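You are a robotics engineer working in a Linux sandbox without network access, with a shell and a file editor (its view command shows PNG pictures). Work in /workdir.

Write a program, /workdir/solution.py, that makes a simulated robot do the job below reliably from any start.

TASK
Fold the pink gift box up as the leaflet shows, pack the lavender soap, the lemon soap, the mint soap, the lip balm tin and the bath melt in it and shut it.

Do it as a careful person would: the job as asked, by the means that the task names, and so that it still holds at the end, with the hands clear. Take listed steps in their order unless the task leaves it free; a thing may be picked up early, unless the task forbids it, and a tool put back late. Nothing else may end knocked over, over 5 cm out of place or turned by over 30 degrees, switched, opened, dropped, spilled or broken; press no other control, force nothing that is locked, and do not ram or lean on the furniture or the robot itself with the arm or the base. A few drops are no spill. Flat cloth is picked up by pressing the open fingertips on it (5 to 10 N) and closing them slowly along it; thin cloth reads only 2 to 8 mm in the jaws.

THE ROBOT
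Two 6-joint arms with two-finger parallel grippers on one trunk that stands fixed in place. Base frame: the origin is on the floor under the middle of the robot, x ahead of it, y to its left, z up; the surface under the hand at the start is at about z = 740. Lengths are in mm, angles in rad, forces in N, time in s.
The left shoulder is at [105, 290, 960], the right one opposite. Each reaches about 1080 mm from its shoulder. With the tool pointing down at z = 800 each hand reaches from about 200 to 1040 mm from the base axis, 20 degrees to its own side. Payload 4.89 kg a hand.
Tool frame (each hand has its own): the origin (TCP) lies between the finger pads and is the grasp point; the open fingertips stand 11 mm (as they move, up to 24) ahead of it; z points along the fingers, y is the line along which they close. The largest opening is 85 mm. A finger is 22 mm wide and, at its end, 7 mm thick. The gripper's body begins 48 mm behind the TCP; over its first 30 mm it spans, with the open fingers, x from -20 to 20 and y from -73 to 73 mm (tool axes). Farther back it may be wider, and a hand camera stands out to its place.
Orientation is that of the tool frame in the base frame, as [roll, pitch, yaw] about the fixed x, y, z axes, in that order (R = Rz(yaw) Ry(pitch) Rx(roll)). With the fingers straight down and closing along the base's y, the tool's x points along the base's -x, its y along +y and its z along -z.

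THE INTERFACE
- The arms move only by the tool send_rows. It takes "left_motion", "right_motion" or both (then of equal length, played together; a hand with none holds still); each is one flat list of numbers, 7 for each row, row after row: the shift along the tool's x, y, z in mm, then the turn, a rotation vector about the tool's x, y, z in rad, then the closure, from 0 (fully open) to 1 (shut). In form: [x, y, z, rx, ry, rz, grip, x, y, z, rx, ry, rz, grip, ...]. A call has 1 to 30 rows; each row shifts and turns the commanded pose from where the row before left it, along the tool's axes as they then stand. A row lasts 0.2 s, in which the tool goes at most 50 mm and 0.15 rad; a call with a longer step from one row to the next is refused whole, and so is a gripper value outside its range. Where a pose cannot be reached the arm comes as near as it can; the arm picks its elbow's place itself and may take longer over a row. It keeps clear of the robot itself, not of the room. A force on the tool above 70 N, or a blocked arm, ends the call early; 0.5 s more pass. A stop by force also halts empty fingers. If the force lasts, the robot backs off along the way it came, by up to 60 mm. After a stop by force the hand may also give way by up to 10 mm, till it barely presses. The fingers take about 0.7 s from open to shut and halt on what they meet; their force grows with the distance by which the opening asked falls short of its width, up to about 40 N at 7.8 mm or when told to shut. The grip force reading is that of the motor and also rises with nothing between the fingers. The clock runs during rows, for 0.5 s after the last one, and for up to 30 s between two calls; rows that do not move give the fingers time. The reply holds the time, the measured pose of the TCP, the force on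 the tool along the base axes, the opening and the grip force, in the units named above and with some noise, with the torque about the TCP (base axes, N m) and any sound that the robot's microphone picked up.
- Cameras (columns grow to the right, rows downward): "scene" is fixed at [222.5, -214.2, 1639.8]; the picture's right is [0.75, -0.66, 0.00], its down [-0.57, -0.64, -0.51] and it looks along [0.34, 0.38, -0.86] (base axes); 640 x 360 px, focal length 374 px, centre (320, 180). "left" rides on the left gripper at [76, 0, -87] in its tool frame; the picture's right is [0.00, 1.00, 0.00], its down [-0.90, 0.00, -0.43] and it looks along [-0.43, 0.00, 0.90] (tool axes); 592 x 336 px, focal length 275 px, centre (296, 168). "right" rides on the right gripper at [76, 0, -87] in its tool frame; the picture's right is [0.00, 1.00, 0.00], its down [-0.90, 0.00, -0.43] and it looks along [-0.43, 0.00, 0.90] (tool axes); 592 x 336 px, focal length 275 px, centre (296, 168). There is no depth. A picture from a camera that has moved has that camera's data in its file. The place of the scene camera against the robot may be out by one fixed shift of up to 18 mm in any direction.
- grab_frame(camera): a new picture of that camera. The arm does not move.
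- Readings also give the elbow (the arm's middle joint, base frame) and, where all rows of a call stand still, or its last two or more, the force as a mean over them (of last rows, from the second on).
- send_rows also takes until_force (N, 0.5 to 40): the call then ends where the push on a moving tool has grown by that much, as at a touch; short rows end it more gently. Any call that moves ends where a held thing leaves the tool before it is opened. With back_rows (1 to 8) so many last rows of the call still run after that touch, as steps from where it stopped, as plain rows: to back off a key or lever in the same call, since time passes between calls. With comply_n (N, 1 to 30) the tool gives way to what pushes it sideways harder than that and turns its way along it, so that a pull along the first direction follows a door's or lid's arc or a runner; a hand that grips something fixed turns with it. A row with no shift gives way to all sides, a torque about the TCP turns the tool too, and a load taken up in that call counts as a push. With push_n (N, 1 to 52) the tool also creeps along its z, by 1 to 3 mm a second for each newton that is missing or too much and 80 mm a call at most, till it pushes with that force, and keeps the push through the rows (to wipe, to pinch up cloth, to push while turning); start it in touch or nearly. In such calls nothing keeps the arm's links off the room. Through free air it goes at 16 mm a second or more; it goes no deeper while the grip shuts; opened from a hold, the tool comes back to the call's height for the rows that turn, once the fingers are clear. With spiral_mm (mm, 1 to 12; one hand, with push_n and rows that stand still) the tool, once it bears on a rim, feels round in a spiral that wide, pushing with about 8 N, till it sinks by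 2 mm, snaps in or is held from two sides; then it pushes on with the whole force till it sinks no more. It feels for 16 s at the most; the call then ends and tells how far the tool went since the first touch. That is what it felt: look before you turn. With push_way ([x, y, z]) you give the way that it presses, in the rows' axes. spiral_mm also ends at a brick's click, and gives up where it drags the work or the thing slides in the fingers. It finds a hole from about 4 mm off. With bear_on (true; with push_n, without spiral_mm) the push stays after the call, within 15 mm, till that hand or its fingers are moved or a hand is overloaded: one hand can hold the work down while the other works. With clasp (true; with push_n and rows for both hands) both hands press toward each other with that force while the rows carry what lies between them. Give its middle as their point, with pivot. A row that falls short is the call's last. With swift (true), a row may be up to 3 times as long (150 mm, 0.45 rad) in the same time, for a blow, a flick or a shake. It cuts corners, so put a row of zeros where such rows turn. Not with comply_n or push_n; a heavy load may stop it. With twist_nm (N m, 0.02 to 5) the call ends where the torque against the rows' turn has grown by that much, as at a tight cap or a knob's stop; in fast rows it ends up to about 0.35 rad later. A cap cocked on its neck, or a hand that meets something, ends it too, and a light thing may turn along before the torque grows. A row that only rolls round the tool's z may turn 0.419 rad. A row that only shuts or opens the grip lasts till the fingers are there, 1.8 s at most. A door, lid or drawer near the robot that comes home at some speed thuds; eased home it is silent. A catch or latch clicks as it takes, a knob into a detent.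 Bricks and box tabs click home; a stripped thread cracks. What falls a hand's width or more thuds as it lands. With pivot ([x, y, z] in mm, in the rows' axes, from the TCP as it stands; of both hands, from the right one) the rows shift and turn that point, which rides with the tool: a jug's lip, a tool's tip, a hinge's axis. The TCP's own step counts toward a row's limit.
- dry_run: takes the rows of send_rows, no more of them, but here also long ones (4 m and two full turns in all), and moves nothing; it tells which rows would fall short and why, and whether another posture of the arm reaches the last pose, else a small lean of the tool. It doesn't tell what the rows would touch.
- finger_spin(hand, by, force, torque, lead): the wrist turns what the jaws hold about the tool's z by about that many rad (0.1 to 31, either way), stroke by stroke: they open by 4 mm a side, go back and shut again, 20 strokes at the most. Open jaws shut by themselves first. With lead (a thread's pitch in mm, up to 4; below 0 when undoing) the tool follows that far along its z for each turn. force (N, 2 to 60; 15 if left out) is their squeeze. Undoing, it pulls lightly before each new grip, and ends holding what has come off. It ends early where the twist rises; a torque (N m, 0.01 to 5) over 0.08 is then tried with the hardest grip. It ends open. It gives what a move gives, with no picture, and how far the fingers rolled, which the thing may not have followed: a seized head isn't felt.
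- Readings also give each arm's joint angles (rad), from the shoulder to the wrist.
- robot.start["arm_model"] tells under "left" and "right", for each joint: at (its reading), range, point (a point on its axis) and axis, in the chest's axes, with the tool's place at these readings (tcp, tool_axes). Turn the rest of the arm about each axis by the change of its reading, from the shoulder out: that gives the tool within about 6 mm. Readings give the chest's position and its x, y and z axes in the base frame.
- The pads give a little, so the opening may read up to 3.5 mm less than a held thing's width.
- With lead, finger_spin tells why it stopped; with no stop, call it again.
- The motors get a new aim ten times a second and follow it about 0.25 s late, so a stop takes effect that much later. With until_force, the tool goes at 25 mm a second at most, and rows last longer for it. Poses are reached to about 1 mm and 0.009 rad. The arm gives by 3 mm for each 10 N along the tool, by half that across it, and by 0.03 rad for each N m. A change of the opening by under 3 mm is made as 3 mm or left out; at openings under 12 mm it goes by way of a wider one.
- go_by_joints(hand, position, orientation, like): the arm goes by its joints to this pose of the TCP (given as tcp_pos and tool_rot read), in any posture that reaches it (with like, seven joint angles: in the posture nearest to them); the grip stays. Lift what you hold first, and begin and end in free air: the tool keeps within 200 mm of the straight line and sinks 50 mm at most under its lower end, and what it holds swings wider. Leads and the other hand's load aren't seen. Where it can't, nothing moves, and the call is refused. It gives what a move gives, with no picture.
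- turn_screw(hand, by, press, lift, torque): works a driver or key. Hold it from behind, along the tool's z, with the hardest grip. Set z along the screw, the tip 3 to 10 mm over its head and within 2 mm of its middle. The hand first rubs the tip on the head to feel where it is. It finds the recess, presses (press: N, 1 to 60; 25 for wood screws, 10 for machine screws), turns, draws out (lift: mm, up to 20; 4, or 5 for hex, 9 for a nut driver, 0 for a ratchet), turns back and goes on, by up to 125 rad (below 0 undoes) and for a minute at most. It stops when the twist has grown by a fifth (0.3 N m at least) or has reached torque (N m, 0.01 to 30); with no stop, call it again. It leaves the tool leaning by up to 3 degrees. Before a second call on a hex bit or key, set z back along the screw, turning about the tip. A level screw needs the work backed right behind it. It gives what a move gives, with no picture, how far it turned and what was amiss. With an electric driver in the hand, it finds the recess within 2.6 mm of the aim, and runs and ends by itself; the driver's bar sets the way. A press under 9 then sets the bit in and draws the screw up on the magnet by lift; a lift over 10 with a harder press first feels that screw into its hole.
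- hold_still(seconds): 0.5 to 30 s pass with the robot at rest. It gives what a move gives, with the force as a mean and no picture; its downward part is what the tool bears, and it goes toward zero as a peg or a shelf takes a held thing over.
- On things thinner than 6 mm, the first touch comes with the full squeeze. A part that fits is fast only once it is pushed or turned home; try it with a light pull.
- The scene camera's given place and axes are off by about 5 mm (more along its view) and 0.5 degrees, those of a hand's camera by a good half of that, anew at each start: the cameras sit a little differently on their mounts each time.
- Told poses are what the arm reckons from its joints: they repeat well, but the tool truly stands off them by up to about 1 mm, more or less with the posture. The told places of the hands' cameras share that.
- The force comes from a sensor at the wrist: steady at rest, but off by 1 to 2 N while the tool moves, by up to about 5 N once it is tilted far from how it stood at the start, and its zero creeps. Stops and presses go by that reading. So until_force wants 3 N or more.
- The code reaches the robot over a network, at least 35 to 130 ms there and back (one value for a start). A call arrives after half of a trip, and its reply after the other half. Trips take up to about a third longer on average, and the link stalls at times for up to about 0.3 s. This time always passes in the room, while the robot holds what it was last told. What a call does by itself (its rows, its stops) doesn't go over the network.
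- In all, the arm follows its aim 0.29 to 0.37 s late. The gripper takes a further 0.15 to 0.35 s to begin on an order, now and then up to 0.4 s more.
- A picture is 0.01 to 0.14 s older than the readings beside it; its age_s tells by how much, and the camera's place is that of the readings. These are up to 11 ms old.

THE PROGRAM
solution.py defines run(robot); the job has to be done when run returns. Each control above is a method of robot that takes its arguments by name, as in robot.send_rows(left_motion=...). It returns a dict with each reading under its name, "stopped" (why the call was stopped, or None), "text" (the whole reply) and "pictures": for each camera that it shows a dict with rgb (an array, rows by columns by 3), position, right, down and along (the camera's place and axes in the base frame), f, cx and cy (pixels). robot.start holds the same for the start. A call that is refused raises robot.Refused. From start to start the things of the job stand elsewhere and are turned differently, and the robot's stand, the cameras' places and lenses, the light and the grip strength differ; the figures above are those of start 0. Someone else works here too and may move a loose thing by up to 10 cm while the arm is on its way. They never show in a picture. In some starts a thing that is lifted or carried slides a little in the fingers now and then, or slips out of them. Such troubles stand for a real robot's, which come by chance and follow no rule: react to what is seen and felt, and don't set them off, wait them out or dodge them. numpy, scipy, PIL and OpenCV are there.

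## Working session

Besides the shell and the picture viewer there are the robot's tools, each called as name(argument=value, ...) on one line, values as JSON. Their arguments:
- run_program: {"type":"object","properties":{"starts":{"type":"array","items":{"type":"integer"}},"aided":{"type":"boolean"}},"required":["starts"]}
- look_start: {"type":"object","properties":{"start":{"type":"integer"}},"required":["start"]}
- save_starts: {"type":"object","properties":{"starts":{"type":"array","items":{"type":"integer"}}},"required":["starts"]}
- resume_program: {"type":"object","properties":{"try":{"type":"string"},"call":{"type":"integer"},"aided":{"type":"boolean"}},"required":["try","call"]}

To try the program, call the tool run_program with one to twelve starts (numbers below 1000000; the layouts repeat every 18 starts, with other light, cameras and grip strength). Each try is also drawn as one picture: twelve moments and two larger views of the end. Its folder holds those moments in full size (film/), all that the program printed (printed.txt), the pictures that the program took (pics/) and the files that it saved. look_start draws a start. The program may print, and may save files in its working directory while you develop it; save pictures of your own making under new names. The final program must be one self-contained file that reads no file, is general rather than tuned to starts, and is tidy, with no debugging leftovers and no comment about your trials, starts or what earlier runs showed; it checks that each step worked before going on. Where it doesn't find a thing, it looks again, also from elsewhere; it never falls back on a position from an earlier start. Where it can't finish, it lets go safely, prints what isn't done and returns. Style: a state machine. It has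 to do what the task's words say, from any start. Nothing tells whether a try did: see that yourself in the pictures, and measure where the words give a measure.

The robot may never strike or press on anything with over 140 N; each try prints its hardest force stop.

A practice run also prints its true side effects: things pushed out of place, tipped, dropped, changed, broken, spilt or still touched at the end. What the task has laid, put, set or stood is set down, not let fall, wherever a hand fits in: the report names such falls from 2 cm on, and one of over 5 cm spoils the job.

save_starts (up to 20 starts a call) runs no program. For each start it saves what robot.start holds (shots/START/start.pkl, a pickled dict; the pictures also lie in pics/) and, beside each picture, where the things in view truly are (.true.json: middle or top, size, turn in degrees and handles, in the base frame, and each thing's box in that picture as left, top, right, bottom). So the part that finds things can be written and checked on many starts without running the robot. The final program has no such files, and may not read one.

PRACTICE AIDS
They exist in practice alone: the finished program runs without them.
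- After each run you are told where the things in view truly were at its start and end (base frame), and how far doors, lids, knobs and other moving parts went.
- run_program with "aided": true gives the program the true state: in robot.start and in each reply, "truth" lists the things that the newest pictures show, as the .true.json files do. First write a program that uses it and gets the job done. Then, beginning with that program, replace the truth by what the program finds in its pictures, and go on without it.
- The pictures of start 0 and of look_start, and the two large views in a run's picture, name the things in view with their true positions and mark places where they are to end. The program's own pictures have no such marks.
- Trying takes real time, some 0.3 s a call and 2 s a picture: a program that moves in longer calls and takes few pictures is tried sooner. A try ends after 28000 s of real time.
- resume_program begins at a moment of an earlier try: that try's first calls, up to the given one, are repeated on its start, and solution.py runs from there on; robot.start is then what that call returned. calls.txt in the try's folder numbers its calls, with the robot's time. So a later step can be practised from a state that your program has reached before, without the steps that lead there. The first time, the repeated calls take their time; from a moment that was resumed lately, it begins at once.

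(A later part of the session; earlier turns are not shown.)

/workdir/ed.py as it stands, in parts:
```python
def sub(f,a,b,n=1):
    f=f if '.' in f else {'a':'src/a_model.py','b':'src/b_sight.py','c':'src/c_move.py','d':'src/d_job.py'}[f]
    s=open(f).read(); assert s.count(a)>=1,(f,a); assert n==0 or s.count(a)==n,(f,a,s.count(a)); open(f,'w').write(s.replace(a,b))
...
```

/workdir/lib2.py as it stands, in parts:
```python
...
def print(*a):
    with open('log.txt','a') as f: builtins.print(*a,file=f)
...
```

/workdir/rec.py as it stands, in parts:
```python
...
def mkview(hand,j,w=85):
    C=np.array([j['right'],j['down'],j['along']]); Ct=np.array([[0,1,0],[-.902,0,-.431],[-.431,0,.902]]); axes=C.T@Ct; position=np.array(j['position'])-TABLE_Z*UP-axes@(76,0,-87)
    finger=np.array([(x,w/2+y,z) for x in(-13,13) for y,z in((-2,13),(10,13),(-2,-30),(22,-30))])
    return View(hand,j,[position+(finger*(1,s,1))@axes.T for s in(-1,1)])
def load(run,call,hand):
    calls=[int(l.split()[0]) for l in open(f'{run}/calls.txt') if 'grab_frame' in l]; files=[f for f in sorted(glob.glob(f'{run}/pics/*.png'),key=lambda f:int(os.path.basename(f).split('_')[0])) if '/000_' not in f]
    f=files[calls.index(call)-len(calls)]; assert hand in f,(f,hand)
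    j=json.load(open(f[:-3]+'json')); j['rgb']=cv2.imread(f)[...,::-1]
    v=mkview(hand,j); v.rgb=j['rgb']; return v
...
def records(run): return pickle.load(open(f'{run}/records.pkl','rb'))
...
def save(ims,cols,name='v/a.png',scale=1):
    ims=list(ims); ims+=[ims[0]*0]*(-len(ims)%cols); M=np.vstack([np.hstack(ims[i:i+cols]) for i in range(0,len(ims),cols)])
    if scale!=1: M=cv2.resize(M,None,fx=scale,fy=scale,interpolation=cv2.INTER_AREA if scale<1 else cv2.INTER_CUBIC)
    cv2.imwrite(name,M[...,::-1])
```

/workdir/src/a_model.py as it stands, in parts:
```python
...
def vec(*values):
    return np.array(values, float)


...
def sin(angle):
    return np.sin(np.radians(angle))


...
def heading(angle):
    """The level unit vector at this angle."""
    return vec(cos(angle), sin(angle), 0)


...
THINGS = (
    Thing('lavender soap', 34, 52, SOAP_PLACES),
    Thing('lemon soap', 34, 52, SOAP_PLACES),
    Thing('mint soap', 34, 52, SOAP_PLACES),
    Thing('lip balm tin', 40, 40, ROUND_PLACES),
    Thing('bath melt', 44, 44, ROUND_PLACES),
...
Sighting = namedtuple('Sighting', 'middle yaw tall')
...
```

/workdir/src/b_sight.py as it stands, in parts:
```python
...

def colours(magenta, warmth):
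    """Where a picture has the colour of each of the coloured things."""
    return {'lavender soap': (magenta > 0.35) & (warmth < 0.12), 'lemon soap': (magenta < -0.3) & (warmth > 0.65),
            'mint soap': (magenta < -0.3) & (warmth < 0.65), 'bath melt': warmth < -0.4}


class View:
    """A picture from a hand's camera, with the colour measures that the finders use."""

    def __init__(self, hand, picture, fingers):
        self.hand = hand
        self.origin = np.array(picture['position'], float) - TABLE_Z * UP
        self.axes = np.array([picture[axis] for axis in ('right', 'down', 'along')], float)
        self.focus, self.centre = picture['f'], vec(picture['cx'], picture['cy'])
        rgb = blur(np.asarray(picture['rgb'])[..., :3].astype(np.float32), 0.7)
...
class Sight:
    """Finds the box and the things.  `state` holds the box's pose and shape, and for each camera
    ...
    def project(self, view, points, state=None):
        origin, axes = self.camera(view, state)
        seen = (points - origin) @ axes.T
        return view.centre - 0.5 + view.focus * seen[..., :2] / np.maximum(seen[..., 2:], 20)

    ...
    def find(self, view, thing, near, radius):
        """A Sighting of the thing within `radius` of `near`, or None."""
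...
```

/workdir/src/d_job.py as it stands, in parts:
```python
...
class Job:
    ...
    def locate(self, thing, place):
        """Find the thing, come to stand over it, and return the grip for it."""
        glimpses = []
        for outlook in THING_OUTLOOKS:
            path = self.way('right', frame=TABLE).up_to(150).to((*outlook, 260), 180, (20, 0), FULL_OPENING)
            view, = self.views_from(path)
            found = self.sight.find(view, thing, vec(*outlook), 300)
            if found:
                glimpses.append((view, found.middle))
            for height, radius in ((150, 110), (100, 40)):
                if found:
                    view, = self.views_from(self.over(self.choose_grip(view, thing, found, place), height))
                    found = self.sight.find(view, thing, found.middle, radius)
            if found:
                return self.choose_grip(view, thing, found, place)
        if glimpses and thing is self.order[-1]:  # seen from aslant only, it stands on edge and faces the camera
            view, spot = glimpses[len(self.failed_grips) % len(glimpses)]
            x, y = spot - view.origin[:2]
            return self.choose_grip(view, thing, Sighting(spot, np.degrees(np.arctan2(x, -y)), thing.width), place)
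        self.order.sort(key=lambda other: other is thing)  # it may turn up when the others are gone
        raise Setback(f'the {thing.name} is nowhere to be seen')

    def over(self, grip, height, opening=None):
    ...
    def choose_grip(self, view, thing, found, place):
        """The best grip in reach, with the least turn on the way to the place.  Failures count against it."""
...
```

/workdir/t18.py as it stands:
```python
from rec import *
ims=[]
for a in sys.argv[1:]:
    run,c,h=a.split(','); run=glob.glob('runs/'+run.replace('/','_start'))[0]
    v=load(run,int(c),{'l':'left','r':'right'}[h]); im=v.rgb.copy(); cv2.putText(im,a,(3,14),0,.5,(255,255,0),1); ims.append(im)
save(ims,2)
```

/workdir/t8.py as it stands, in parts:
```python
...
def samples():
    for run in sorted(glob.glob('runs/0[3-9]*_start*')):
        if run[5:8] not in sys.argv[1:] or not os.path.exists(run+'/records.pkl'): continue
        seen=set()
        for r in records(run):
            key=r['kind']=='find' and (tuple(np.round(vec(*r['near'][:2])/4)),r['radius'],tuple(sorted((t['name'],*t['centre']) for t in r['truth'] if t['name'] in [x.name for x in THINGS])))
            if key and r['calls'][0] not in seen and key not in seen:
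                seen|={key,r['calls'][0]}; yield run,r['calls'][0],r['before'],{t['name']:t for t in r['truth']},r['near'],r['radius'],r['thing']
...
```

```bash
cd /workdir && cat src/a_model.py src/c_move.py rec.py t8.py; ls runs runs/043* | head -60; python3 t18.py 043/1011,191,r 043/1011,196,r 043/1016,194,r 043/1016,197,r
```

```text
"""Fold the pink gift box as its leaflet shows, pack five things in it and shut it.

Lengths are in mm and angles in degrees; heights count from the table top.  The box's own
frame has its origin under the middle of the base, u to its right and v toward its lid.
"""
import re
from collections import Counter, namedtuple
from contextlib import suppress
from enum import Enum

import cv2
import numpy as np
from scipy.spatial.transform import Rotation

TABLE_Z = 740.0
HANDS = ('left', 'right')
OTHER = {'left': 'right', 'right': 'left'}
SIGN = {'left': -1, 'right': 1, 'front': -1, 'back': 1}


class Setback(Exception):
    """A step did not work out."""


def require(condition, what_is_wrong):
    if not condition:
        raise Setback(what_is_wrong)


# ---------------------------------------------------------------- geometry

def vec(*values):
    return np.array(values, float)


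UP = vec(0, 0, 1)


def sin(angle):
    return np.sin(np.radians(angle))


def cos(angle):
    return np.cos(np.radians(angle))


def heading(angle):
    """The level unit vector at this angle."""
    return vec(cos(angle), sin(angle), 0)


def rotation(axis, angle):
    return Rotation.from_rotvec(np.radians(angle) * np.asarray(axis, float)).as_matrix()


class Frame:
    """A frame that lies on the table."""

    def __init__(self, x=0.0, y=0.0, yaw=0.0):
        self.origin, self.yaw, self.axes = vec(x, y, 0), yaw, rotation(UP, yaw)

    def outward(self, points):
        return self.origin + np.asarray(points, float) @ self.axes.T

    def inward(self, points):
        return (np.asarray(points, float) - self.origin) @ self.axes


# ---------------------------------------------------------------- the box and its contents

CARD = 3.0
HALF_WIDTH, HALF_DEPTH, WALL = 91.5, 76.5, 48.2
EAR_CREASE, WING_CREASE, FLAP_CREASE = 73.2, 87.0, 267.4
WALL_TOP, LID_LENGTH, WING_DEPTH, FLAP_DEPTH = 6.7, 142.9, 39.0, 39.6
BETWEEN_WINGS, HEADROOM = 158, 40  # the room that the shut lid leaves

# A panel runs from its crease in the direction `way`; its outline starts and ends at the crease.
Panel = namedtuple('Panel', 'parent crease way outline cut')


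def mirrored(*half):
    return list(half) + [(-u, v) for u, v in reversed(half)]


def blank_panels():
    """The panels of the flat blank, each after the one that it hangs on."""
    panels = {
        'front wall': Panel('base', (0, -76.5), 270, mirrored((91.5, -75), (91.5, -124.7)), False),
        'wall top': Panel('front wall', (0, -124.7), 270, mirrored((91.5, -123.2), (91.5, -131.4)), False),
        'inner wall': Panel('wall top', (0, -131.4), 270, mirrored(
            (89, -129.9), (87, -178), (65, -178), (64, -181.5), (33, -181.5), (32, -178)), True),
        'back wall': Panel('base', (0, 76.5), 90, mirrored((91.5, 75), (91.5, 124.5)), False),
        'lid': Panel('back wall', (0, 124.5), 90, mirrored((88, 123), (88, 267.4)), False),
        'flap': Panel('lid', (0, 267.4), 90, mirrored((83, 265.9), (81, 280), (69, 307.5)), True),
    }
    side = (90, -73.2), (139.7, -73.2), (139.7, 73.2), (90, 73.2)
    wing = (85.5, 129.5), (95, 131), (103, 136.5), (112, 145.5), (121, 158), (127, 173), (127, 246), (85.5, 261)
    for hand in HANDS:
        s, way = SIGN[hand], 90 - 90 * SIGN[hand]
        panels[f'{hand} side'] = Panel('base', (s * HALF_WIDTH, 0), way, [(s * u, v) for u, v in side], True)
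        panels[f'{hand} wing'] = Panel('lid', (s * WING_CREASE, 0), way, [(s * u, v) for u, v in wing], True)
        for end, tip in (('front', 133.5), ('back', 129.5)):
            t, ear = SIGN[end], ((92, 71.7), (92, tip), (128, tip), (138, tip - 19), (138, 71.7))
            panels[f'{hand} {end} ear'] = Panel(
                f'{hand} side', (0, t * EAR_CREASE), 90 * t, [(s * u, t * v) for u, v in ear], True)
    return {'base': Panel(None, (0, HALF_DEPTH), 270, mirrored((91.5, 76.5), (91.5, -76.5)), False), **panels}


PANELS = blank_panels()

# A place is in the box's frame, and its `spin` is the heading of the hand there.  Filled in this order,
# the places leave room for the fingers between the things, and for the wings and the flap along the walls.
Place = namedtuple('Place', 'middle spin')
SOAP_PLACES = Place((0, 36), 270), Place((48, 21), 360), Place((-48, 21), 360)
ROUND_PLACES = Place((33, -31), 270), Place((-33, -31), 270)
SPARE_PLACE = Place((-33, -19), 270)  # for a soap that has to be taken anew

Thing = namedtuple('Thing', 'name width length places')
THINGS = (
    Thing('lavender soap', 34, 52, SOAP_PLACES),
    Thing('lemon soap', 34, 52, SOAP_PLACES),
    Thing('mint soap', 34, 52, SOAP_PLACES),
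    Thing('lip balm tin', 40, 40, ROUND_PLACES),
    Thing('bath melt', 44, 44, ROUND_PLACES),
)
THICKNESS, THING_FOOT, THING_TOP, TRAY_RIM = 18, 4.0, 22.0, 14.0
Sighting = namedtuple('Sighting', 'middle yaw tall')
# A grip's `lean` is toward its `spin`, along the faces of the fingers.  One of no width is a push.
Grip = namedtuple('Grip', 'spot spin width lean drawback in_the_way', defaults=(0, 0, None))


def covers(thing, sighting, points):
    """Which of these points of the table the thing lies on."""
    corner = thing.width / 2 if thing.length == thing.width else 3
    beyond = abs(Frame(*sighting.middle, sighting.yaw).inward(points)[..., :2]) - vec(thing.length, thing.width) / 2
    return np.linalg.norm(np.maximum(beyond + corner, 0), axis=-1) < corner


def fold_up(shape):
    """The box's faces and upturned cut edges in its own frame, as (corners, normal, is_face).

    `shape` holds each panel's angle, and 'tipped': 1 where the box rests on its lid, else 0.
    """
    placed, parts = {None: (np.eye(3), np.zeros(3))}, []
    for name, panel in PANELS.items():
        angle = shape[name] if panel.parent else shape['tipped'] * shape['back wall']
        crease = vec(*panel.crease, CARD / 2)
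        turn = rotation(heading(panel.way - 90), angle)
        axes, shift = placed[panel.parent]
        axes, shift = placed[name] = axes @ turn, shift + axes @ (crease - turn @ crease)
        corners = np.array([(u, v, CARD / 2) for u, v in panel.outline]) @ axes.T + shift
        half = axes[:, 2] * CARD / 2
        parts += [(corners + half, half, True), (corners - half, -half, True)]
        if panel.cut and abs(axes[2, 2]) < 0.8:
            for a, b in zip(corners, corners[1:]):
                out = np.cross(b - a, axes[:, 2]) / np.linalg.norm(b - a)
                out *= np.sign(out @ (a - corners.mean(0)))
                if out[2] > 0.5:
                    parts.append((np.array([a + half, b + half, b - half, a - half]), out, False))
    return sorted(parts, key=lambda part: part[0][:, 2].mean())


# ---------------------------------------------------------------- moving

FULL_OPENING, ROW_TIME, ROWS_A_CALL = 85.0, 0.2, 30
STIFFNESS = vec(4, 4, 3)  # newtons for each mm that a hand gives way
LEAST_SPIN = {'left': -8, 'right': 48}  # each wrist is kept within one turn from this heading
POINTING_DOWN = np.diag([1.0, -1.0, -1.0])
UPRIGHT = (0, 0)
# Points of the tool: the end of the shut fingers, and its edges away from and toward the camera.
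TIP, TOE, HEEL = vec(0, 0, 24), vec(-11, 0, 24), vec(11, 0, 24)

Aim = namedtuple('Aim', 'position axes opening')


def attitude(spin, lean):
    """The tool's axes: its camera side heads for `spin`, its wrist leans by the level vector `lean`."""
    return rotation((-lean[1], lean[0], 0), 1) @ rotation(UP, spin) @ POINTING_DOWN


def spin_and_lean(axes):
    back = -axes[:, 2]
    level = np.hypot(*back[:2])
    lean = back[:2] / max(level, 1e-9) * np.degrees(np.arctan2(level, back[2]))
    x = (attitude(0, lean) @ POINTING_DOWN).T @ axes[:, 0]
    return np.degrees(np.arctan2(x[1], x[0])), lean


def turn_between(start, end):
    """The rotation vector from one aim to another, in radians about the tool's axes."""
    return Rotation.from_matrix(start.axes.T @ end.axes).as_rotvec()


def part_way(start, end, share):
    return Aim(start.position + share * (end.position - start.position),
               start.axes @ Rotation.from_rotvec(share * turn_between(start, end)).as_matrix(), end.opening)


class Way:
    """A path for one hand, told by where a point of its tool goes in a frame."""

    def __init__(self, arms, hand, frame, point):
        self.arms, self.hand, self.frame, self.point = arms, hand, frame, vec(*point)
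        self.aims = [arms.aim[hand]]

    def end(self):
        return self.frame.inward(self.aims[-1].position + self.aims[-1].axes @ self.point)

    def to(self, goal=None, spin=None, lean=None, opening=None, step=45):
        """Go straight there, by at most `step` a row.  What is left out stays as it is."""
        start, (start_spin, start_lean) = self.end(), spin_and_lean(self.frame.axes.T @ self.aims[-1].axes)
        least = LEAST_SPIN[self.hand] - self.frame.yaw
        start_spin = (start_spin - least) % 360 + least
        shift = np.zeros(3) if goal is None else vec(*goal) - start
        twist = 0 if spin is None else (spin - least) % 360 + least - start_spin
        tilt = np.zeros(2) if lean is None else vec(*lean[:2]) - start_lean
        opening = self.aims[-1].opening if opening is None else opening
        length, turn = np.linalg.norm(shift), np.radians(abs(twist) + np.linalg.norm(tilt))
        count = int(np.ceil(max(1, length / step, turn / 0.14, (length + turn * np.linalg.norm(self.point)) / 48)))
        for share in np.arange(1, count + 1) / count:
            axes = self.frame.axes @ attitude(start_spin + share * twist, start_lean + share * tilt)
            self.aims.append(Aim(self.frame.outward(start + share * shift) - axes @ self.point, axes, opening))
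        return self

    def through(self, goals, step=45):
        for goal in goals:
            self.to(goal, step=step)
        return self

    def up_to(self, height):
        u, v, z = self.end()
        return self.to((u, v, max(z, height)))

    def wait(self, seconds=ROW_TIME):
        self.aims += self.aims[-1:] * round(seconds / ROW_TIME)
        return self

    def grip(self, opening):
        return self.to(opening=opening).wait(0.6)

    def go(self, **options):
        return self.arms.play(self, **options)


class Arms:
    """Plays ways on the robot.  `aim` is where each hand is meant to be, `sent` where the robot
    takes it to be commanded; the two part when a call is stopped."""

    def __init__(self, robot):
        self.robot, self.reading, self.clicks = robot, robot.start, 0
        self.shoulder = {hand: vec(*robot.start['arm_model'][hand]['point'][0][:2]) for hand in HANDS}
        self.aim = {hand: Aim(*self.pose(hand), min(self.width(hand), FULL_OPENING)) for hand in HANDS}
        self.sent = dict(self.aim)

    def pose(self, hand):
        return (vec(*self.reading[f'{hand}_tcp_pos']) - TABLE_Z * UP,
                Rotation.from_euler('xyz', self.reading[f'{hand}_tool_rot']).as_matrix())

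    def force(self, hand):
        return vec(*self.reading[f'{hand}_ft_force'])

    def width(self, hand):
        return self.reading[f'{hand}_width']

    def measured(self, hand):
        return Aim(*self.pose(hand), self.aim[hand].opening)

    def accept_pose(self, hand):
        self.aim[hand] = self.sent[hand] = self.measured(hand)

    def has_followed(self, hand, slack):
        """Whether the hand is where it was sent, but for what it gives way under load."""
        give = np.linalg.norm(self.force(hand)) / STIFFNESS.min()
        return np.linalg.norm(self.pose(hand)[0] - self.sent[hand].position) < slack + give

    def reach_left(self, hand, points):
        """By how much these places of the wrist are within the arm's reach and clear of both shoulders."""
        distances = {side: np.linalg.norm(points[:, :2] - self.shoulder[side], axis=1) for side in HANDS}
        return min(905 - distances[hand].max(), min(map(min, distances.values())) - 285)

    def rows(self, hand, aims):
        numbers = []
        for aim in aims:
            last, self.sent[hand] = self.sent[hand], aim
            numbers += [*last.axes.T @ (aim.position - last.position), *turn_between(last, aim),
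                        np.clip(1 - aim.opening / FULL_OPENING, 0, 1)]
        return [float(number) for number in numbers]

    def can_follow(self, way):
        sent = dict(self.sent)
        motion = self.rows(way.hand, way.aims[:0:-3][::-1])
        self.sent = sent
        return 'fall short' not in self.robot.dry_run(**{f'{way.hand}_motion': motion})['text']

    def play(self, *ways, carrying=False, slack=10, **options):
        """Move the hands along their ways together.  True where they ended early, at a touch."""
        count = max(len(way.aims) for way in ways)
        pending = {way.hand: (way.aims + way.aims[-1:] * count)[1:count] for way in ways}
        self.aim.update({hand: aims[-1] for hand, aims in pending.items()})
        interruptions = 0
        while any(pending.values()):
            motions = {f'{hand}_motion': self.rows(hand, aims[:ROWS_A_CALL]) for hand, aims in pending.items()}
            self.reading = self.robot.send_rows(**motions, **options)
            self.clicks += self.reading['text'].count('click')
            stop = self.reading['stopped']
            if not stop:
                require(all(self.has_followed(hand, slack) for hand in pending), 'an arm could not reach')
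                pending = {hand: aims[ROWS_A_CALL:] for hand, aims in pending.items()}
            elif 'left the tool' in stop and not carrying:
                interruptions += 1
                require(interruptions <= 5, 'the fingers are jammed')
                pending = self.resumed(pending, int(re.search(r'row (\d+)', stop)[1]))
            else:
                require('changed by as much' in stop, stop.split(';')[0])
                for way in ways:
                    self.accept_pose(way.hand)
                return True
        return False

    def resumed(self, pending, row):
        """What remains after a stop in this row, led into from where both hands now stand."""
        count, remaining = len(next(iter(pending.values()))), {}
        for hand in HANDS:
            aims = pending.get(hand, [self.aim[hand]] * count)[min(row, count) - 1:]
            self.sent[hand] = self.measured(hand)
            remaining[hand] = [part_way(self.sent[hand], aims[0], share) for share in (0.25, 0.5, 0.75)] + aims
        return remaining

    def view(self, hand):
        position, axes = self.pose(hand)
        finger = np.array([(x, self.width(hand) / 2 + y, z) for x in (-13, 13)
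                           for y, z in ((-2, 13), (10, 13), (-2, -30), (22, -30))])
        fingers = [position + (finger * (1, side, 1)) @ axes.T for side in (-1, 1)]
        return View(hand, self.robot.grab_frame(camera=hand)['pictures'][hand], fingers)


import json,pickle,time,sys,glob,os
for f in 'a_model b_sight c_move d_job'.split(): exec(compile(open(f'src/{f}.py').read(),f'src/{f}.py','exec'))
_d=open('dev.py').read(); exec(_d[_d.index('def _f('):_d.index('class Proxy')])
def mkview(hand,j,w=85):
    C=np.array([j['right'],j['down'],j['along']]); Ct=np.array([[0,1,0],[-.902,0,-.431],[-.431,0,.902]]); axes=C.T@Ct; position=np.array(j['position'])-TABLE_Z*UP-axes@(76,0,-87)
    finger=np.array([(x,w/2+y,z) for x in(-13,13) for y,z in((-2,13),(10,13),(-2,-30),(22,-30))])
    return View(hand,j,[position+(finger*(1,s,1))@axes.T for s in(-1,1)])
def load(run,call,hand):
    calls=[int(l.split()[0]) for l in open(f'{run}/calls.txt') if 'grab_frame' in l]; files=[f for f in sorted(glob.glob(f'{run}/pics/*.png'),key=lambda f:int(os.path.basename(f).split('_')[0])) if '/000_' not in f]
    f=files[calls.index(call)-len(calls)]; assert hand in f,(f,hand)
    j=json.load(open(f[:-3]+'json')); j['rgb']=cv2.imread(f)[...,::-1]
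    v=mkview(hand,j); v.rgb=j['rgb']; return v
import functools
@functools.cache
def records(run): return pickle.load(open(f'{run}/records.pkl','rb'))
def overlay(S,v,state=None):
    st=state or S.state; m=(S.draw(v,st,fold_up(st))>.5).astype(np.uint8); im=v.rgb.copy()
    im[(m>0)&(cv2.erode(m,np.ones((3,3)))==0)]=(0,255,0); return im
def save(ims,cols,name='v/a.png',scale=1):
    ims=list(ims); ims+=[ims[0]*0]*(-len(ims)%cols); M=np.vstack([np.hstack(ims[i:i+cols]) for i in range(0,len(ims),cols)])
    if scale!=1: M=cv2.resize(M,None,fx=scale,fy=scale,interpolation=cv2.INTER_AREA if scale<1 else cv2.INTER_CUBIC)
    cv2.imwrite(name,M[...,::-1])
from t6 import *
from multiprocessing import Pool
def one(a):
    run,c,st,T,near,rad,target=a; res=[]
    v=load(run,*c); S=Sight(); S.state.update(st); near=v.origin[:2] if near is None else near[:2]; R=max(rad,75)
    for th in THINGS:
        r=S.find(v,th,vec(*near),R); t=T.get(th.name)
        there=t is not None and np.abs(vec(*t['centre'][:2])-near[:2]).max()<R-3
        if there:
            p=S.project(v,np.array([vec(*t['centre'][:2],22)+25*heading(a) for a in range(0,360,30)])).astype(int)
            there=bool((p>=0).all() and (p<(592,336)).all() and v.known[p[:,1],p[:,0]].mean()>.9)
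        if r is not None or there:
            e='NONE' if r is None else 'FALSE' if t is None else np.round(r.middle-t['centre'][:2],1)
            g=''
            if r is not None and rad==40 and th.name==target:
                b=min(S.grips(v,th,r),key=lambda g:g.drawback)
                if b.width!=th.width or b.in_the_way or b.drawback>.6: g='GRIP w%d %.1f %s'%(b.width,b.drawback,b.in_the_way and b.in_the_way.name[:4])
            res.append((run[5:],c[0],th.name[:4],rad,int(there),t and t.get('tilt'),'EDGE' if r and r.tall>18 else '',g,e))
    return res
def samples():
    for run in sorted(glob.glob('runs/0[3-9]*_start*')):
        if run[5:8] not in sys.argv[1:] or not os.path.exists(run+'/records.pkl'): continue
        seen=set()
        for r in records(run):
            key=r['kind']=='find' and (tuple(np.round(vec(*r['near'][:2])/4)),r['radius'],tuple(sorted((t['name'],*t['centre']) for t in r['truth'] if t['name'] in [x.name for x in THINGS])))
            if key and r['calls'][0] not in seen and key not in seen:
                seen|={key,r['calls'][0]}; yield run,r['calls'][0],r['before'],{t['name']:t for t in r['truth']},r['near'],r['radius'],r['thing']
if __name__=='__main__':
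    cv2.setNumThreads(1); L=list(samples())
    with Pool(os.cpu_count()) as P: res=sum(P.map(one,L,8),[])
    pickle.dump(res,open('res.pkl','wb')); print(len(L),len(res))
runs:
002_start3
003_start3
004_start4
005_start4
006_start4
007_start4
008_start4
009_start4
010_start4
011_start4
012_start4
013_start4
014_start4
015_start4
016_start2
017_start12
017_start2
017_start4
018_start12
018_start2
018_start20
019_start2
019_start20
019_start38
020_start2
020_start20
020_start38
021_start2
021_start20
021_start38
022_start2
023_start2
024_start2
025_start2
026_start0
026_start1
026_start11
026_start13
026_start16
026_start17
026_start3
026_start5
026_start6
026_start7
026_start8
026_start9
027_start0
027_start1
027_start10
027_start12
027_start14
027_start15
027_start2
027_start3
027_start4
027_start5
027_start6
027_start9
028_start0
```

View /workdir/v/a.png

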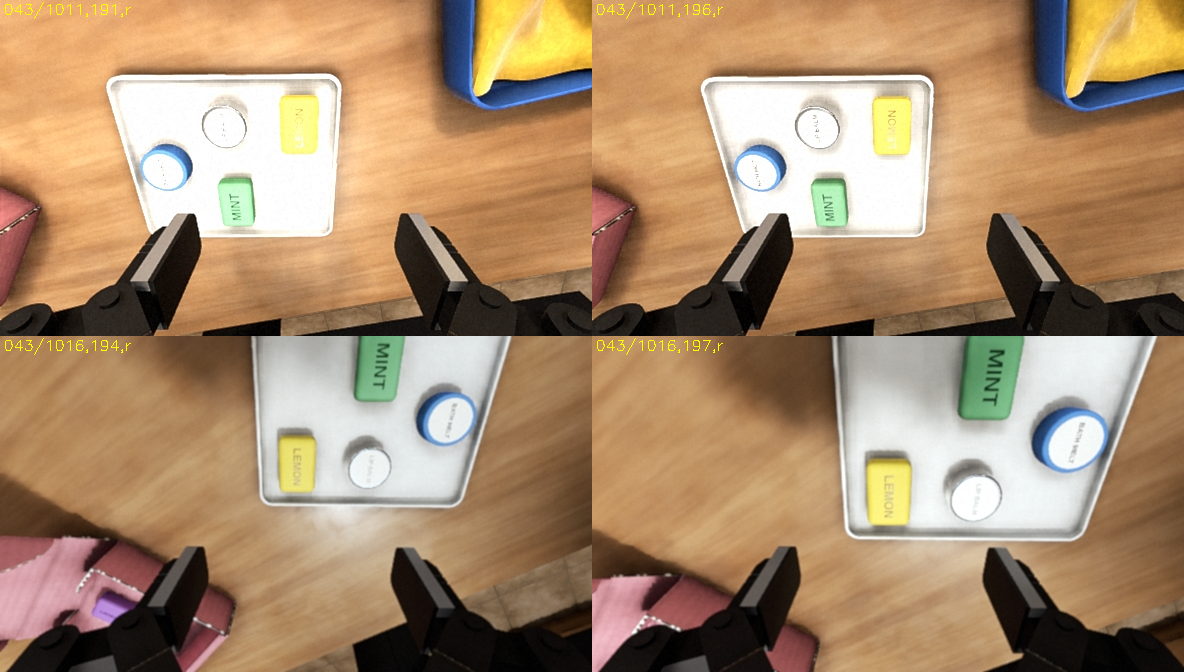

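```bash
cd /workdir && cat > t23.py <<'E'
from rec import *
ims=[]
for a in sys.argv[1:]:
    run,c=a.split(','); run=glob.glob('runs/'+run.replace('/','_start'))[0]; c=int(c)
    v=load(run,c,'right'); im=v.rgb.copy()
    for (n,m),col in zip(colours(v.magenta,v.warmth).items(),((255,0,255),(255,0,0),(0,90,0),(0,255,255))): im[m&(v.known>0)]=col
    cv2.putText(im,a,(3,14),0,.5,(255,255,0),1); ims+=[v.rgb.copy(),im]
    for r in records(run):
        if r['kind']=='find' and r['calls'][0][0]==c:
            T={t['name']:t for t in r['truth']}; t=T.get(r['thing']); S=Sight(); S.state.update(r['before'])
            th=[x for x in THINGS if x.name==r['thing']][0]
            if t and r['radius']!=75:
                p=S.project(v,np.array([vec(*t['centre'][:2],22)+8*heading(a) for a in range(0,360,60)])).astype(int)
                f=S.find(v,th,vec(*r['near'][:2]),r['radius'])
                print(a,r['thing'],np.round(r['near'],0),r['radius'],t['centre'],f, 'mag',v.magenta[p[:,1],p[:,0]].round(2),'warm',v.warmth[p[:,1],p[:,0]].round(2),v.rgb[p[0,1],p[0,0]])
save(ims,4,scale=.7)
E
python3 t23.py 043/1011,191 043/1011,196 043/1011,327 043/1011,273 043/1016,194 043/1016,197; grep -n -i "lemon\|Setback" runs/043_start1016/printed.txt | cut -c1-220 | head -30
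```

```text
043/1011,191 lemon soap [ 479. -242.] 110 [481.0, -245.0, 753.0] None mag [-0.45 -0.43 -0.44 -0.3  -0.47 -0.43] warm [0.57 0.52 0.52 0.38 0.55 0.51] [243 236 128]
043/1011,196 lemon soap [ 480. -242.] 110 [481.0, -245.0, 753.0] None mag [-0.5  -0.56 -0.57 -0.41 -0.58 -0.54] warm [0.68 0.64 0.65 0.51 0.67 0.63] [224 208 101]
043/1011,327 lemon soap [ 482. -239.] 110 [483.0, -242.0, 753.0] Sighting(middle=array([ 485.07914225, -251.85025835]), yaw=np.float64(7.0), tall=18) mag [-0.51 -0.58 -0.59 -0.37 -0.59 -0.55] warm [0.67 0.66 0.67 0.49 0.67 0.64] [247 236 125]
043/1011,273 lemon soap [ 481. -245.] 40 [481.0, -245.0, 753.0] None mag [-0.25 -0.54 -0.53 -0.22 -0.54 -0.51] warm [0.31 0.61 0.6  0.29 0.61 0.58] [255 255 189]
043/1016,194 lemon soap [573. -99.] 110 [574.0, -100.0, 753.0] Sighting(middle=array([ 579.46369568, -103.1785409 ]), yaw=np.float64(147.0), tall=18) mag [-0.49 -0.52 -0.44 -0.4  -0.49 -0.45] warm [0.65 0.67 0.6  0.57 0.65 0.62] [236 227 120]
043/1016,197 lemon soap [ 579. -103.] 40 [574.0, -100.0, 753.0] Sighting(middle=array([ 580.91406685, -103.56213883]), yaw=np.float64(147.0), tall=18) mag [-0.46 -0.51 -0.43 -0.41 -0.49 -0.35] warm [0.61 0.66 0.6  0.57 0.64 0.51] [248 239 133]
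```

View /workdir/v/a.png

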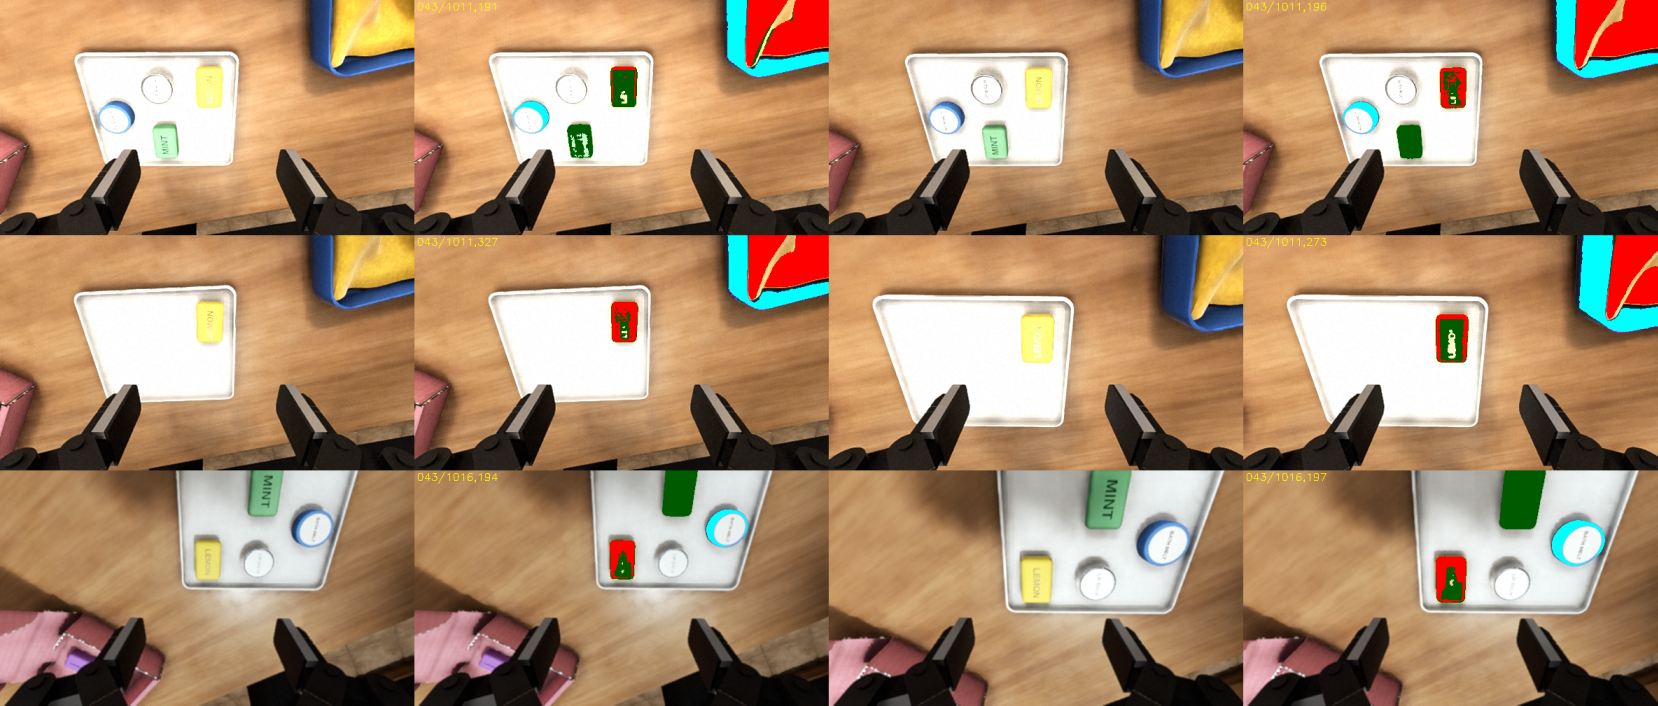

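```bash
cd /workdir && cat t6.py t8s.py; ls shots | wc -l; ls runs/042_start1000 runs/043_start1011; python3 -c "import matplotlib; print(matplotlib.__version__)"; nproc
```

```text
from rec import *
def samples():
    for run in sorted(glob.glob('runs/02[67]_start*')+glob.glob('runs/03[1-9]_start*')):
        if not os.path.exists(run+'/records.pkl'): continue
        R=records(run); cal=[r for r in R if r['kind']=='calibrate']
        if not cal or '026' in run: continue
        T0={}
        for r in R[:3]:
            for t in r['truth']: T0[t['name']]=t
        seen=set()
        for r in R:
            if r['kind']=='calibrate':
                for c in r['calls']:
                    if c[1]=='right': yield run,c,r['after'],T0,None,320
            if r['kind']=='find' and (r['calls'][0],r['radius']) not in seen:
                seen.add((r['calls'][0],r['radius'])); yield run,r['calls'][0],r['before'],{t['name']:t for t in r['truth']},r['near'],r['radius']
if __name__=='__main__':
    out=[]
    for run,c,st,T,near,rad in samples():
        v=load(run,*c); S=Sight(); S.state.update(st); near=v.origin[:2] if near is None else near[:2]; rad=max(rad,110)
        origin,shape=near-rad-40,(int(2*rad)+80,)*2
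        A=[S.from_above(v,im,THING_TOP,origin,1.0,shape).astype(np.float16) for im in(v.light,v.warmth,v.known,v.magenta)]
        out.append((run[5:]+'#%d'%c[0],v.origin[2],A,{n:vec(*T[n]['centre'][:2])-origin for n in('lip balm tin','bath melt') if n in T}))
    pickle.dump(out,open('round.pkl','wb')); print(len(out))
import pickle,numpy as np,collections
res=pickle.load(open('res.pkl','rb'))
C=collections.OrderedDict()
for run,c,th,rad,there,tilt,edge,g,e in res:
    bad=e if isinstance(e,str) else 'FAR' if np.abs(e).max()>15 else 'off' if np.abs(e).max()>6 and there else ''
    if there and (tilt or 0)%180>60 and (tilt or 0)%180<120 and not edge and not bad: bad='noedge'
    if edge and not 60<(tilt or 0)%180<120 and (there or bad): bad+='falseedge'
    if bad or g: C.setdefault((run,th,tilt,bad,g),[]).append('%d/%d'%(c,rad))
for k,v in C.items(): print(*k,len(v),*v[:3])
18
runs/042_start1000:
calls.txt
film
film.png
pics
printed.txt
solution.py

runs/043_start1011:
calls.txt
film
film.png
job_000.pkl
job_008.pkl
job_023.pkl
job_047.pkl
job_073.pkl
job_087.pkl
job_109.pkl
job_122.pkl
job_162.pkl
job_167.pkl
job_185.pkl
job_208.pkl
job_226.pkl
job_246.pkl
job_264.pkl
job_294.pkl
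job_321.pkl
job_354.pkl
job_372.pkl
job_375.pkl
log.txt
pics
printed.txt
records.pkl
room.npy
solution.py
2Traceback (most recent call last):
  File "<string>", line 1, in <module>
    import matplotlib; print(matplotlib.__version__)
    ^^^^^^^^^^^^^^^^^
ModuleNotFoundError: No module named 'matplotlib'
```

```bash
cd /workdir && cat > t24.py <<'E'
from rec import *
from t8 import samples
from multiprocessing import Pool
def one(a):
    run,c,st,T,near,rad,target=a
    v=load(run,*c); S=Sight(); S.state.update(st); out=[]
    for n in ('lavender soap','lemon soap','mint soap'):
        t=T.get(n)
        if not t: continue
        pts=np.array([vec(*t['centre'][:2],22)+r*heading(a) for r in (4,8,12) for a in range(0,360,30)])
        p=S.project(v,pts).astype(int)
        if not((p>=0).all() and (p<(592,336)).all() and v.known[p[:,1],p[:,0]].mean()>.9): continue
        out.append((run[-4:],c[0],n,v.magenta[p[:,1],p[:,0]],v.warmth[p[:,1],p[:,0]]))
    k=v.known>0
    return out,(v.magenta[k][::50],v.warmth[k][::50])
if __name__=='__main__':
    cv2.setNumThreads(1); L=list(samples())
    with Pool(2) as P: R=P.map(one,L,8)
    im=np.full((900,1000,3),255,np.uint8)
    X=lambda m:np.clip(((m+1.5)*350).astype(int),0,999); Y=lambda w:np.clip(((1.9-w)*300).astype(int),0,899)
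    for _,(m,w) in R: im[Y(w),X(m)]=(170,170,170)
    for o,_ in R:
        for run,c,n,m,w in o: im[Y(w),X(m)]={'lav':(200,0,200),'lem':(255,0,0),'min':(0,130,0)}[n[:3]]
    for g in np.arange(-1.5,1.5,.25):
        x=int((g+1.5)*350); cv2.putText(im,'%.2f'%g,(x,890),0,.4,(0,0,0)); im[::4,x]=0
    for g in np.arange(-1,1.9,.25):
        y=int((1.9-g)*300); cv2.putText(im,'%.2f'%g,(0,y),0,.4,(0,0,0)); im[y,::4]=0
    cv2.imwrite('v/a.png',im[...,::-1]); print(len(L))
    pickle.dump([x for o,_ in R for x in o],open('t24.pkl','wb'))
E
python3 t24.py 043
```

```text
223
```

View /workdir/v/a.png

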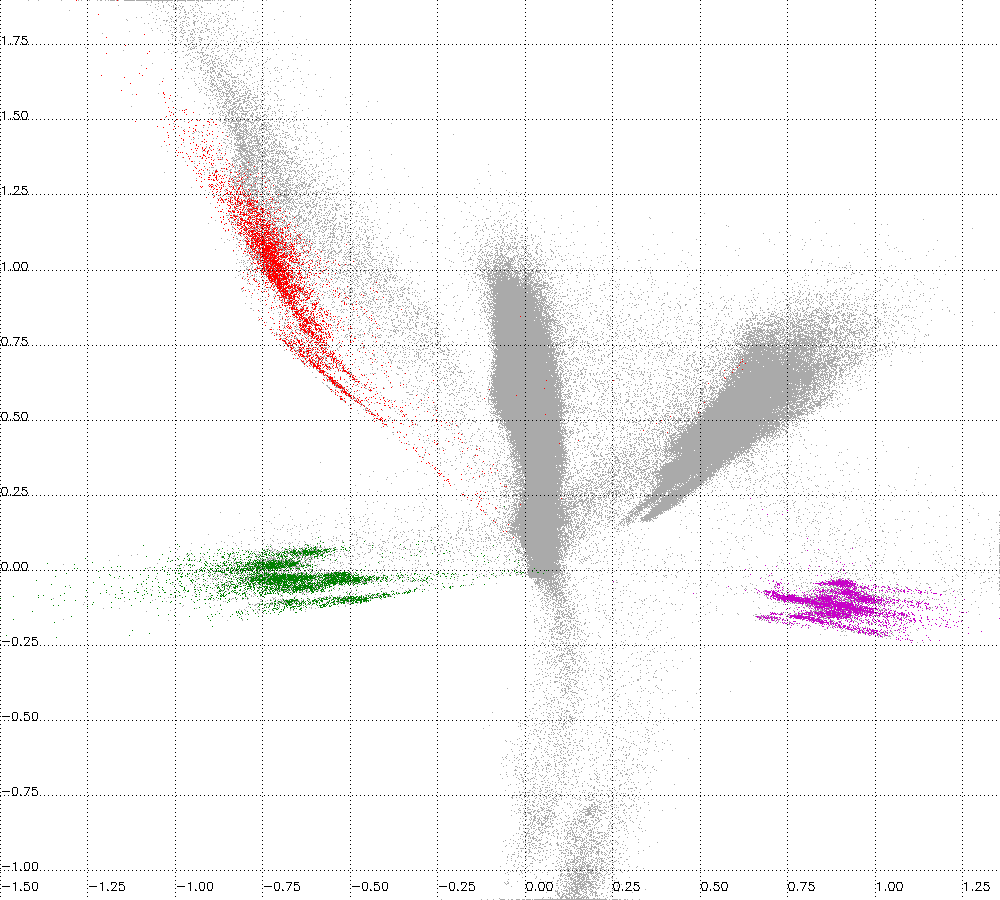

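```bash
cd /workdir && python3 t8.py 043 && python3 t8s.py > /tmp/old.txt; cp res.pkl res_old.pkl; cat /tmp/old.txt; cat ed.py
python3 - <<'E'
p='src/b_sight.py'; s=open(p).read()
a=s.index('def colours('); b=s.index('class View:')
s=s[:a]+'''def colours(magenta, warmth):
    """Where a picture has the colour of each of the coloured things.  Glare pales them but keeps their hue."""
    greenish, yellow = magenta < -0.25, warmth > 0.1 - magenta / 2
    return {'lavender soap': (magenta > 0.35) & (warmth < 0.12), 'lemon soap': greenish & yellow,
            'mint soap': greenish & ~yellow, 'bath melt': warmth < -0.4}


'''+s[b:]
open(p,'w').write(s)
p='src/d_job.py'; s=open(p).read()
s=s.replace("glimpses.append((view, found.middle))","glimpses.append((view, found))")
a=s.index('        if glimpses and thing is self.order[-1]'); b=s.index('        self.order.sort(key')
s=s[:a]+'''        if glimpses and thing is self.order[-1]:
            view, found = glimpses[len(self.failed_grips) % len(glimpses)]
            if thing.length == thing.width:  # seen from aslant only, it stands on edge and faces the camera
                x, y = found.middle - view.origin[:2]
                found = Sighting(found.middle, np.degrees(np.arctan2(x, -y)), thing.width)
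            return self.choose_grip(view, thing, found, place)
'''+s[b:]
open(p,'w').write(s)
E
echo NEW; python3 t8.py 043 && python3 t8s.py
python3 - <<'E'
import pickle,numpy as np
for f in ('res_old.pkl','res.pkl'):
    R=pickle.load(open(f,'rb'))
    for th in ('lave','lemo','mint','lip ','bath'):
        for rad in (40,110,300):
            e=np.array([np.linalg.norm(r[-1]) for r in R if r[2]==th and r[3]==rad and r[4] and not isinstance(r[-1],str)])
            print(f,th,rad,len(e),sum(isinstance(r[-1],str) for r in R if r[2]==th and r[3]==rad),np.percentile(e,(50,90,100)).round(1))
E
```

```text
223 575
043_start1011 lip  0 NONE  3 170/300 198/300 229/300
043_start1011 lemo 0 NONE  9 191/110 229/300 249/300
043_start1011 mint 0 FAR  2 191/110 330/40
043_start1011 lip  0 FAR  1 200/300
043_start1016 lemo 0 off  1 197/40
043_start1016 lemo 0  GRIP w52 0.5 None 1 248/40
def sub(f,a,b,n=1):
    f=f if '.' in f else {'a':'src/a_model.py','b':'src/b_sight.py','c':'src/c_move.py','d':'src/d_job.py'}[f]
    s=open(f).read(); assert s.count(a)>=1,(f,a); assert n==0 or s.count(a)==n,(f,a,s.count(a)); open(f,'w').write(s.replace(a,b))
def between(f,a,b,new):
    f=f if '.' in f else {'a':'src/a_model.py','b':'src/b_sight.py','c':'src/c_move.py','d':'src/d_job.py'}[f]
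    s=open(f).read(); assert s.count(a)==1,(a,s.count(a)); i=s.index(a); j=s.index(b,i+1); open(f,'w').write(s[:i]+new+s[j:])
NEW
223 574
043_start1011 lip  0 NONE  3 170/300 198/300 229/300
043_start1011 lip  0 FAR  1 200/300
043_start1016 lemo 0  GRIP w52 0.5 None 1 248/40
res_old.pkl lave 40 10 0 [1.3 2.5 2.7]
res_old.pkl lave 110 11 0 [0.7 2.4 2.6]
res_old.pkl lave 300 22 0 [1.3 2.1 2.6]
res_old.pkl lemo 40 13 3 [1.3 3.1 7.8]
res_old.pkl lemo 110 16 4 [1.3 3.3 6.4]
res_old.pkl lemo 300 30 2 [1.6 3.5 5.3]
res_old.pkl mint 40 19 0 [1.4 2.4 2.6]
res_old.pkl mint 110 26 0 [  1.2   2.4 103.2]
res_old.pkl mint 300 39 0 [1.  2.2 2.9]
res_old.pkl lip  40 20 0 [2.  3.1 4.3]
res_old.pkl lip  110 25 0 [1.9 3.2 4. ]
res_old.pkl lip  300 56 3 [1.4 2.8 3.5]
res_old.pkl bath 40 17 0 [1.5 2.6 3.8]
res_old.pkl bath 110 30 0 [1.5 2.8 3.7]
res_old.pkl bath 300 55 0 [1.7 2.6 3.2]
res.pkl lave 40 10 0 [1.3 2.5 2.7]
res.pkl lave 110 11 0 [0.7 2.4 2.6]
res.pkl lave 300 22 0 [1.3 2.1 2.6]
res.pkl lemo 40 16 0 [0.9 2.6 2.7]
res.pkl lemo 110 20 0 [0.8 2.5 2.7]
res.pkl lemo 300 32 0 [1.7 3.1 3.5]
res.pkl mint 40 19 0 [1.4 2.5 2.6]
res.pkl mint 110 26 0 [1.2 2.3 2.5]
res.pkl mint 300 39 0 [1.1 2.1 2.7]
res.pkl lip  40 20 0 [2.  3.1 4.3]
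res.pkl lip  110 25 0 [1.9 3.2 4. ]
res.pkl lip  300 56 3 [1.4 2.8 3.5]
res.pkl bath 40 17 0 [1.5 2.6 3.8]
res.pkl bath 110 30 0 [1.5 2.8 3.7]
res.pkl bath 300 55 0 [1.7 2.6 3.2]
```

```bash
cd /workdir && python3 - <<'E'
import pickle
for r in pickle.load(open('res.pkl','rb')):
    if r[0].endswith('1011') and r[2]=='lip ': print(r[1],r[3],r[4],r[-1],end=' | ')
E
python3 t18.py 043/1011,170,r 043/1011,198,r 043/1011,200,r 043/1011,229,r
cat > t25.py <<'E'
from rec import *
from multiprocessing import Pool
new=colours
def old(magenta, warmth):
    return {'lavender soap': (magenta > 0.35) & (warmth < 0.12), 'lemon soap': (magenta < -0.3) & (warmth > 0.65),
            'mint soap': (magenta < -0.3) & (warmth < 0.65), 'bath melt': warmth < -0.4}
def one(f):
    global colours
    j=json.load(open(f[:-3]+'json')); j['rgb']=cv2.imread(f)[...,::-1]; v=mkview('right',j); S=Sight(); out=[]
    near=v.origin[:2]+0*v.axes[2,:2]
    for th in THINGS[1:3]:
        colours=old; a=S.find(v,th,near,300); colours=new; b=S.find(v,th,near,300)
        if (a is None)!=(b is None) or (a is not None and (np.linalg.norm(a.middle-b.middle)>2 or a.tall!=b.tall or abs(sin(a.yaw-b.yaw))>.1)):
            g=lambda s:s and (s.middle.round().tolist(),int(s.yaw),s.tall)
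            out.append((f[5:],th.name[:4],int(v.origin[2]),g(a),g(b)))
    return out
if __name__=='__main__':
    cv2.setNumThreads(1); F=sorted(glob.glob('runs/042_*/pics/*right.png'))+sorted(glob.glob('shots/*/pics/*right.png')); print(len(F))
    with Pool(2) as P:
        for o in P.imap(one,F,8):
            for x in o: print(*x)
E
python3 t25.py
```

```text
170 300 1 NONE | 173 110 1 [0.1 0.6] | 188 300 1 [1.  1.5] | 191 110 1 [-1.2 -0.6] | 193 300 1 [-1.2  2.8] | 198 300 1 NONE | 200 300 0 [-26.5  75. ] | 202 300 1 [-0.7  2.1] | 214 110 0 [-1.7  0.4] | 229 300 1 NONE | 231 300 1 [-1.3  3.3] | 234 110 1 [1.2 2.8] | 237 40 1 [1.7 2.3] | 246 9 1 [-1.3  0.1] | 249 300 1 [ 0.8 -0.6] | 264 9 1 [-1.   0.1] | 267 300 1 [0.9 0.2] | 275 300 1 [-0.4  0.4] | 280 300 1 [-0.8  0.8] | 284 300 1 [0. 1.] | 286 300 0 [-1.2  2.3] | 297 300 1 [0.3 0. ] | 302 300 1 [-0.4 -0.2] | 307 300 1 [-0.7  1. ] | 311 300 1 [-0.3  0.3] | 313 300 0 [-1.4  2.6] | 372 9 1 [-1.3  0.3] | 522
```

View /workdir/v/a.png

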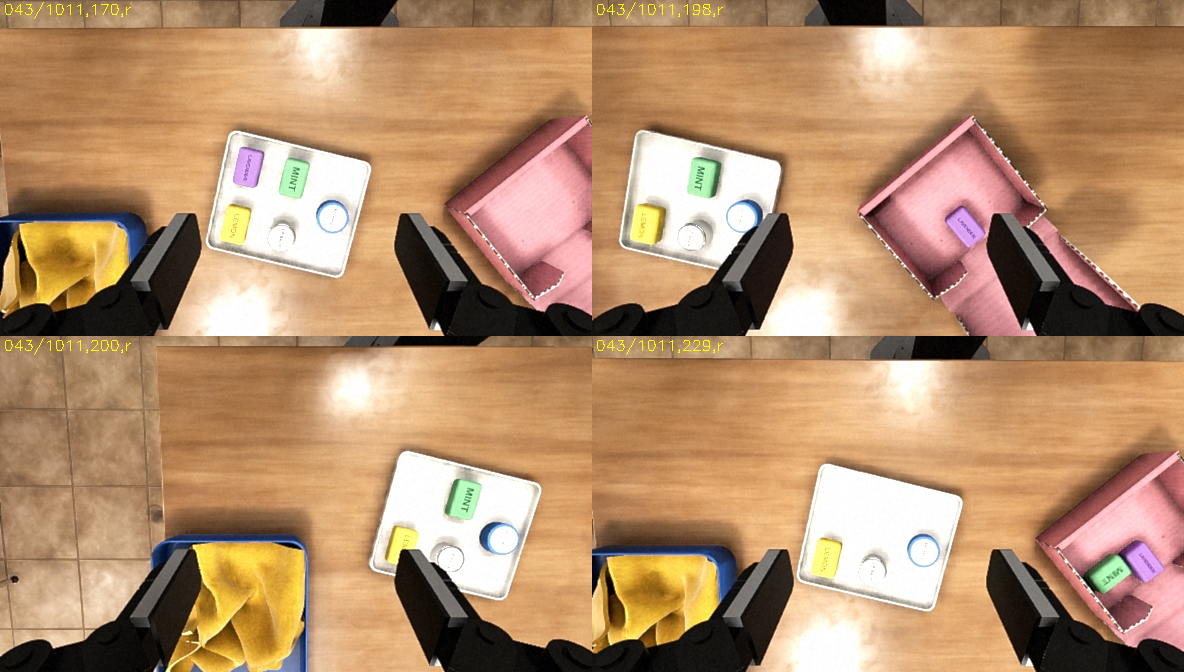

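```bash
cd /workdir && sed -i 's/^from rec import \*/from rec import *\nimport rec/; s/    global colours//; s/colours=old;/rec.colours=old;/; s/; colours=new;/; rec.colours=new;/' t25.py && python3 t25.py; cat runs/042_start1008/printed.txt runs/042_start1011/printed.txt
```

```text
522
042_start1003/pics/235_right.png lemo 391 ([457.0, -43.0], 145, 18) None
042_start1008/pics/275_right.png lemo 388 ([592.0, -33.0], 123, 18) None
042_start1011/pics/000_right.png lemo 424 ([644.0, -432.0], 113, 18) None
042_start1011/pics/002_right.png lemo 424 ([644.0, -432.0], 114, 18) None
042_start1011/pics/206_right.png lemo 389 None ([480.0, -243.0], 166, 18)
042_start1011/pics/229_right.png lemo 257 None ([482.0, -245.0], 166, 18)
Setback while packing the things: the lemon soap is not in the fingers.
Setback while packing the things: the lemon soap is not in the fingers.
Setback while packing the things: the lemon soap lay too close to something and had to be moved first.
The box is folded, packed and shut.
Setback while packing the things: the mint soap is not in the fingers.
The box is folded, packed and shut.
```

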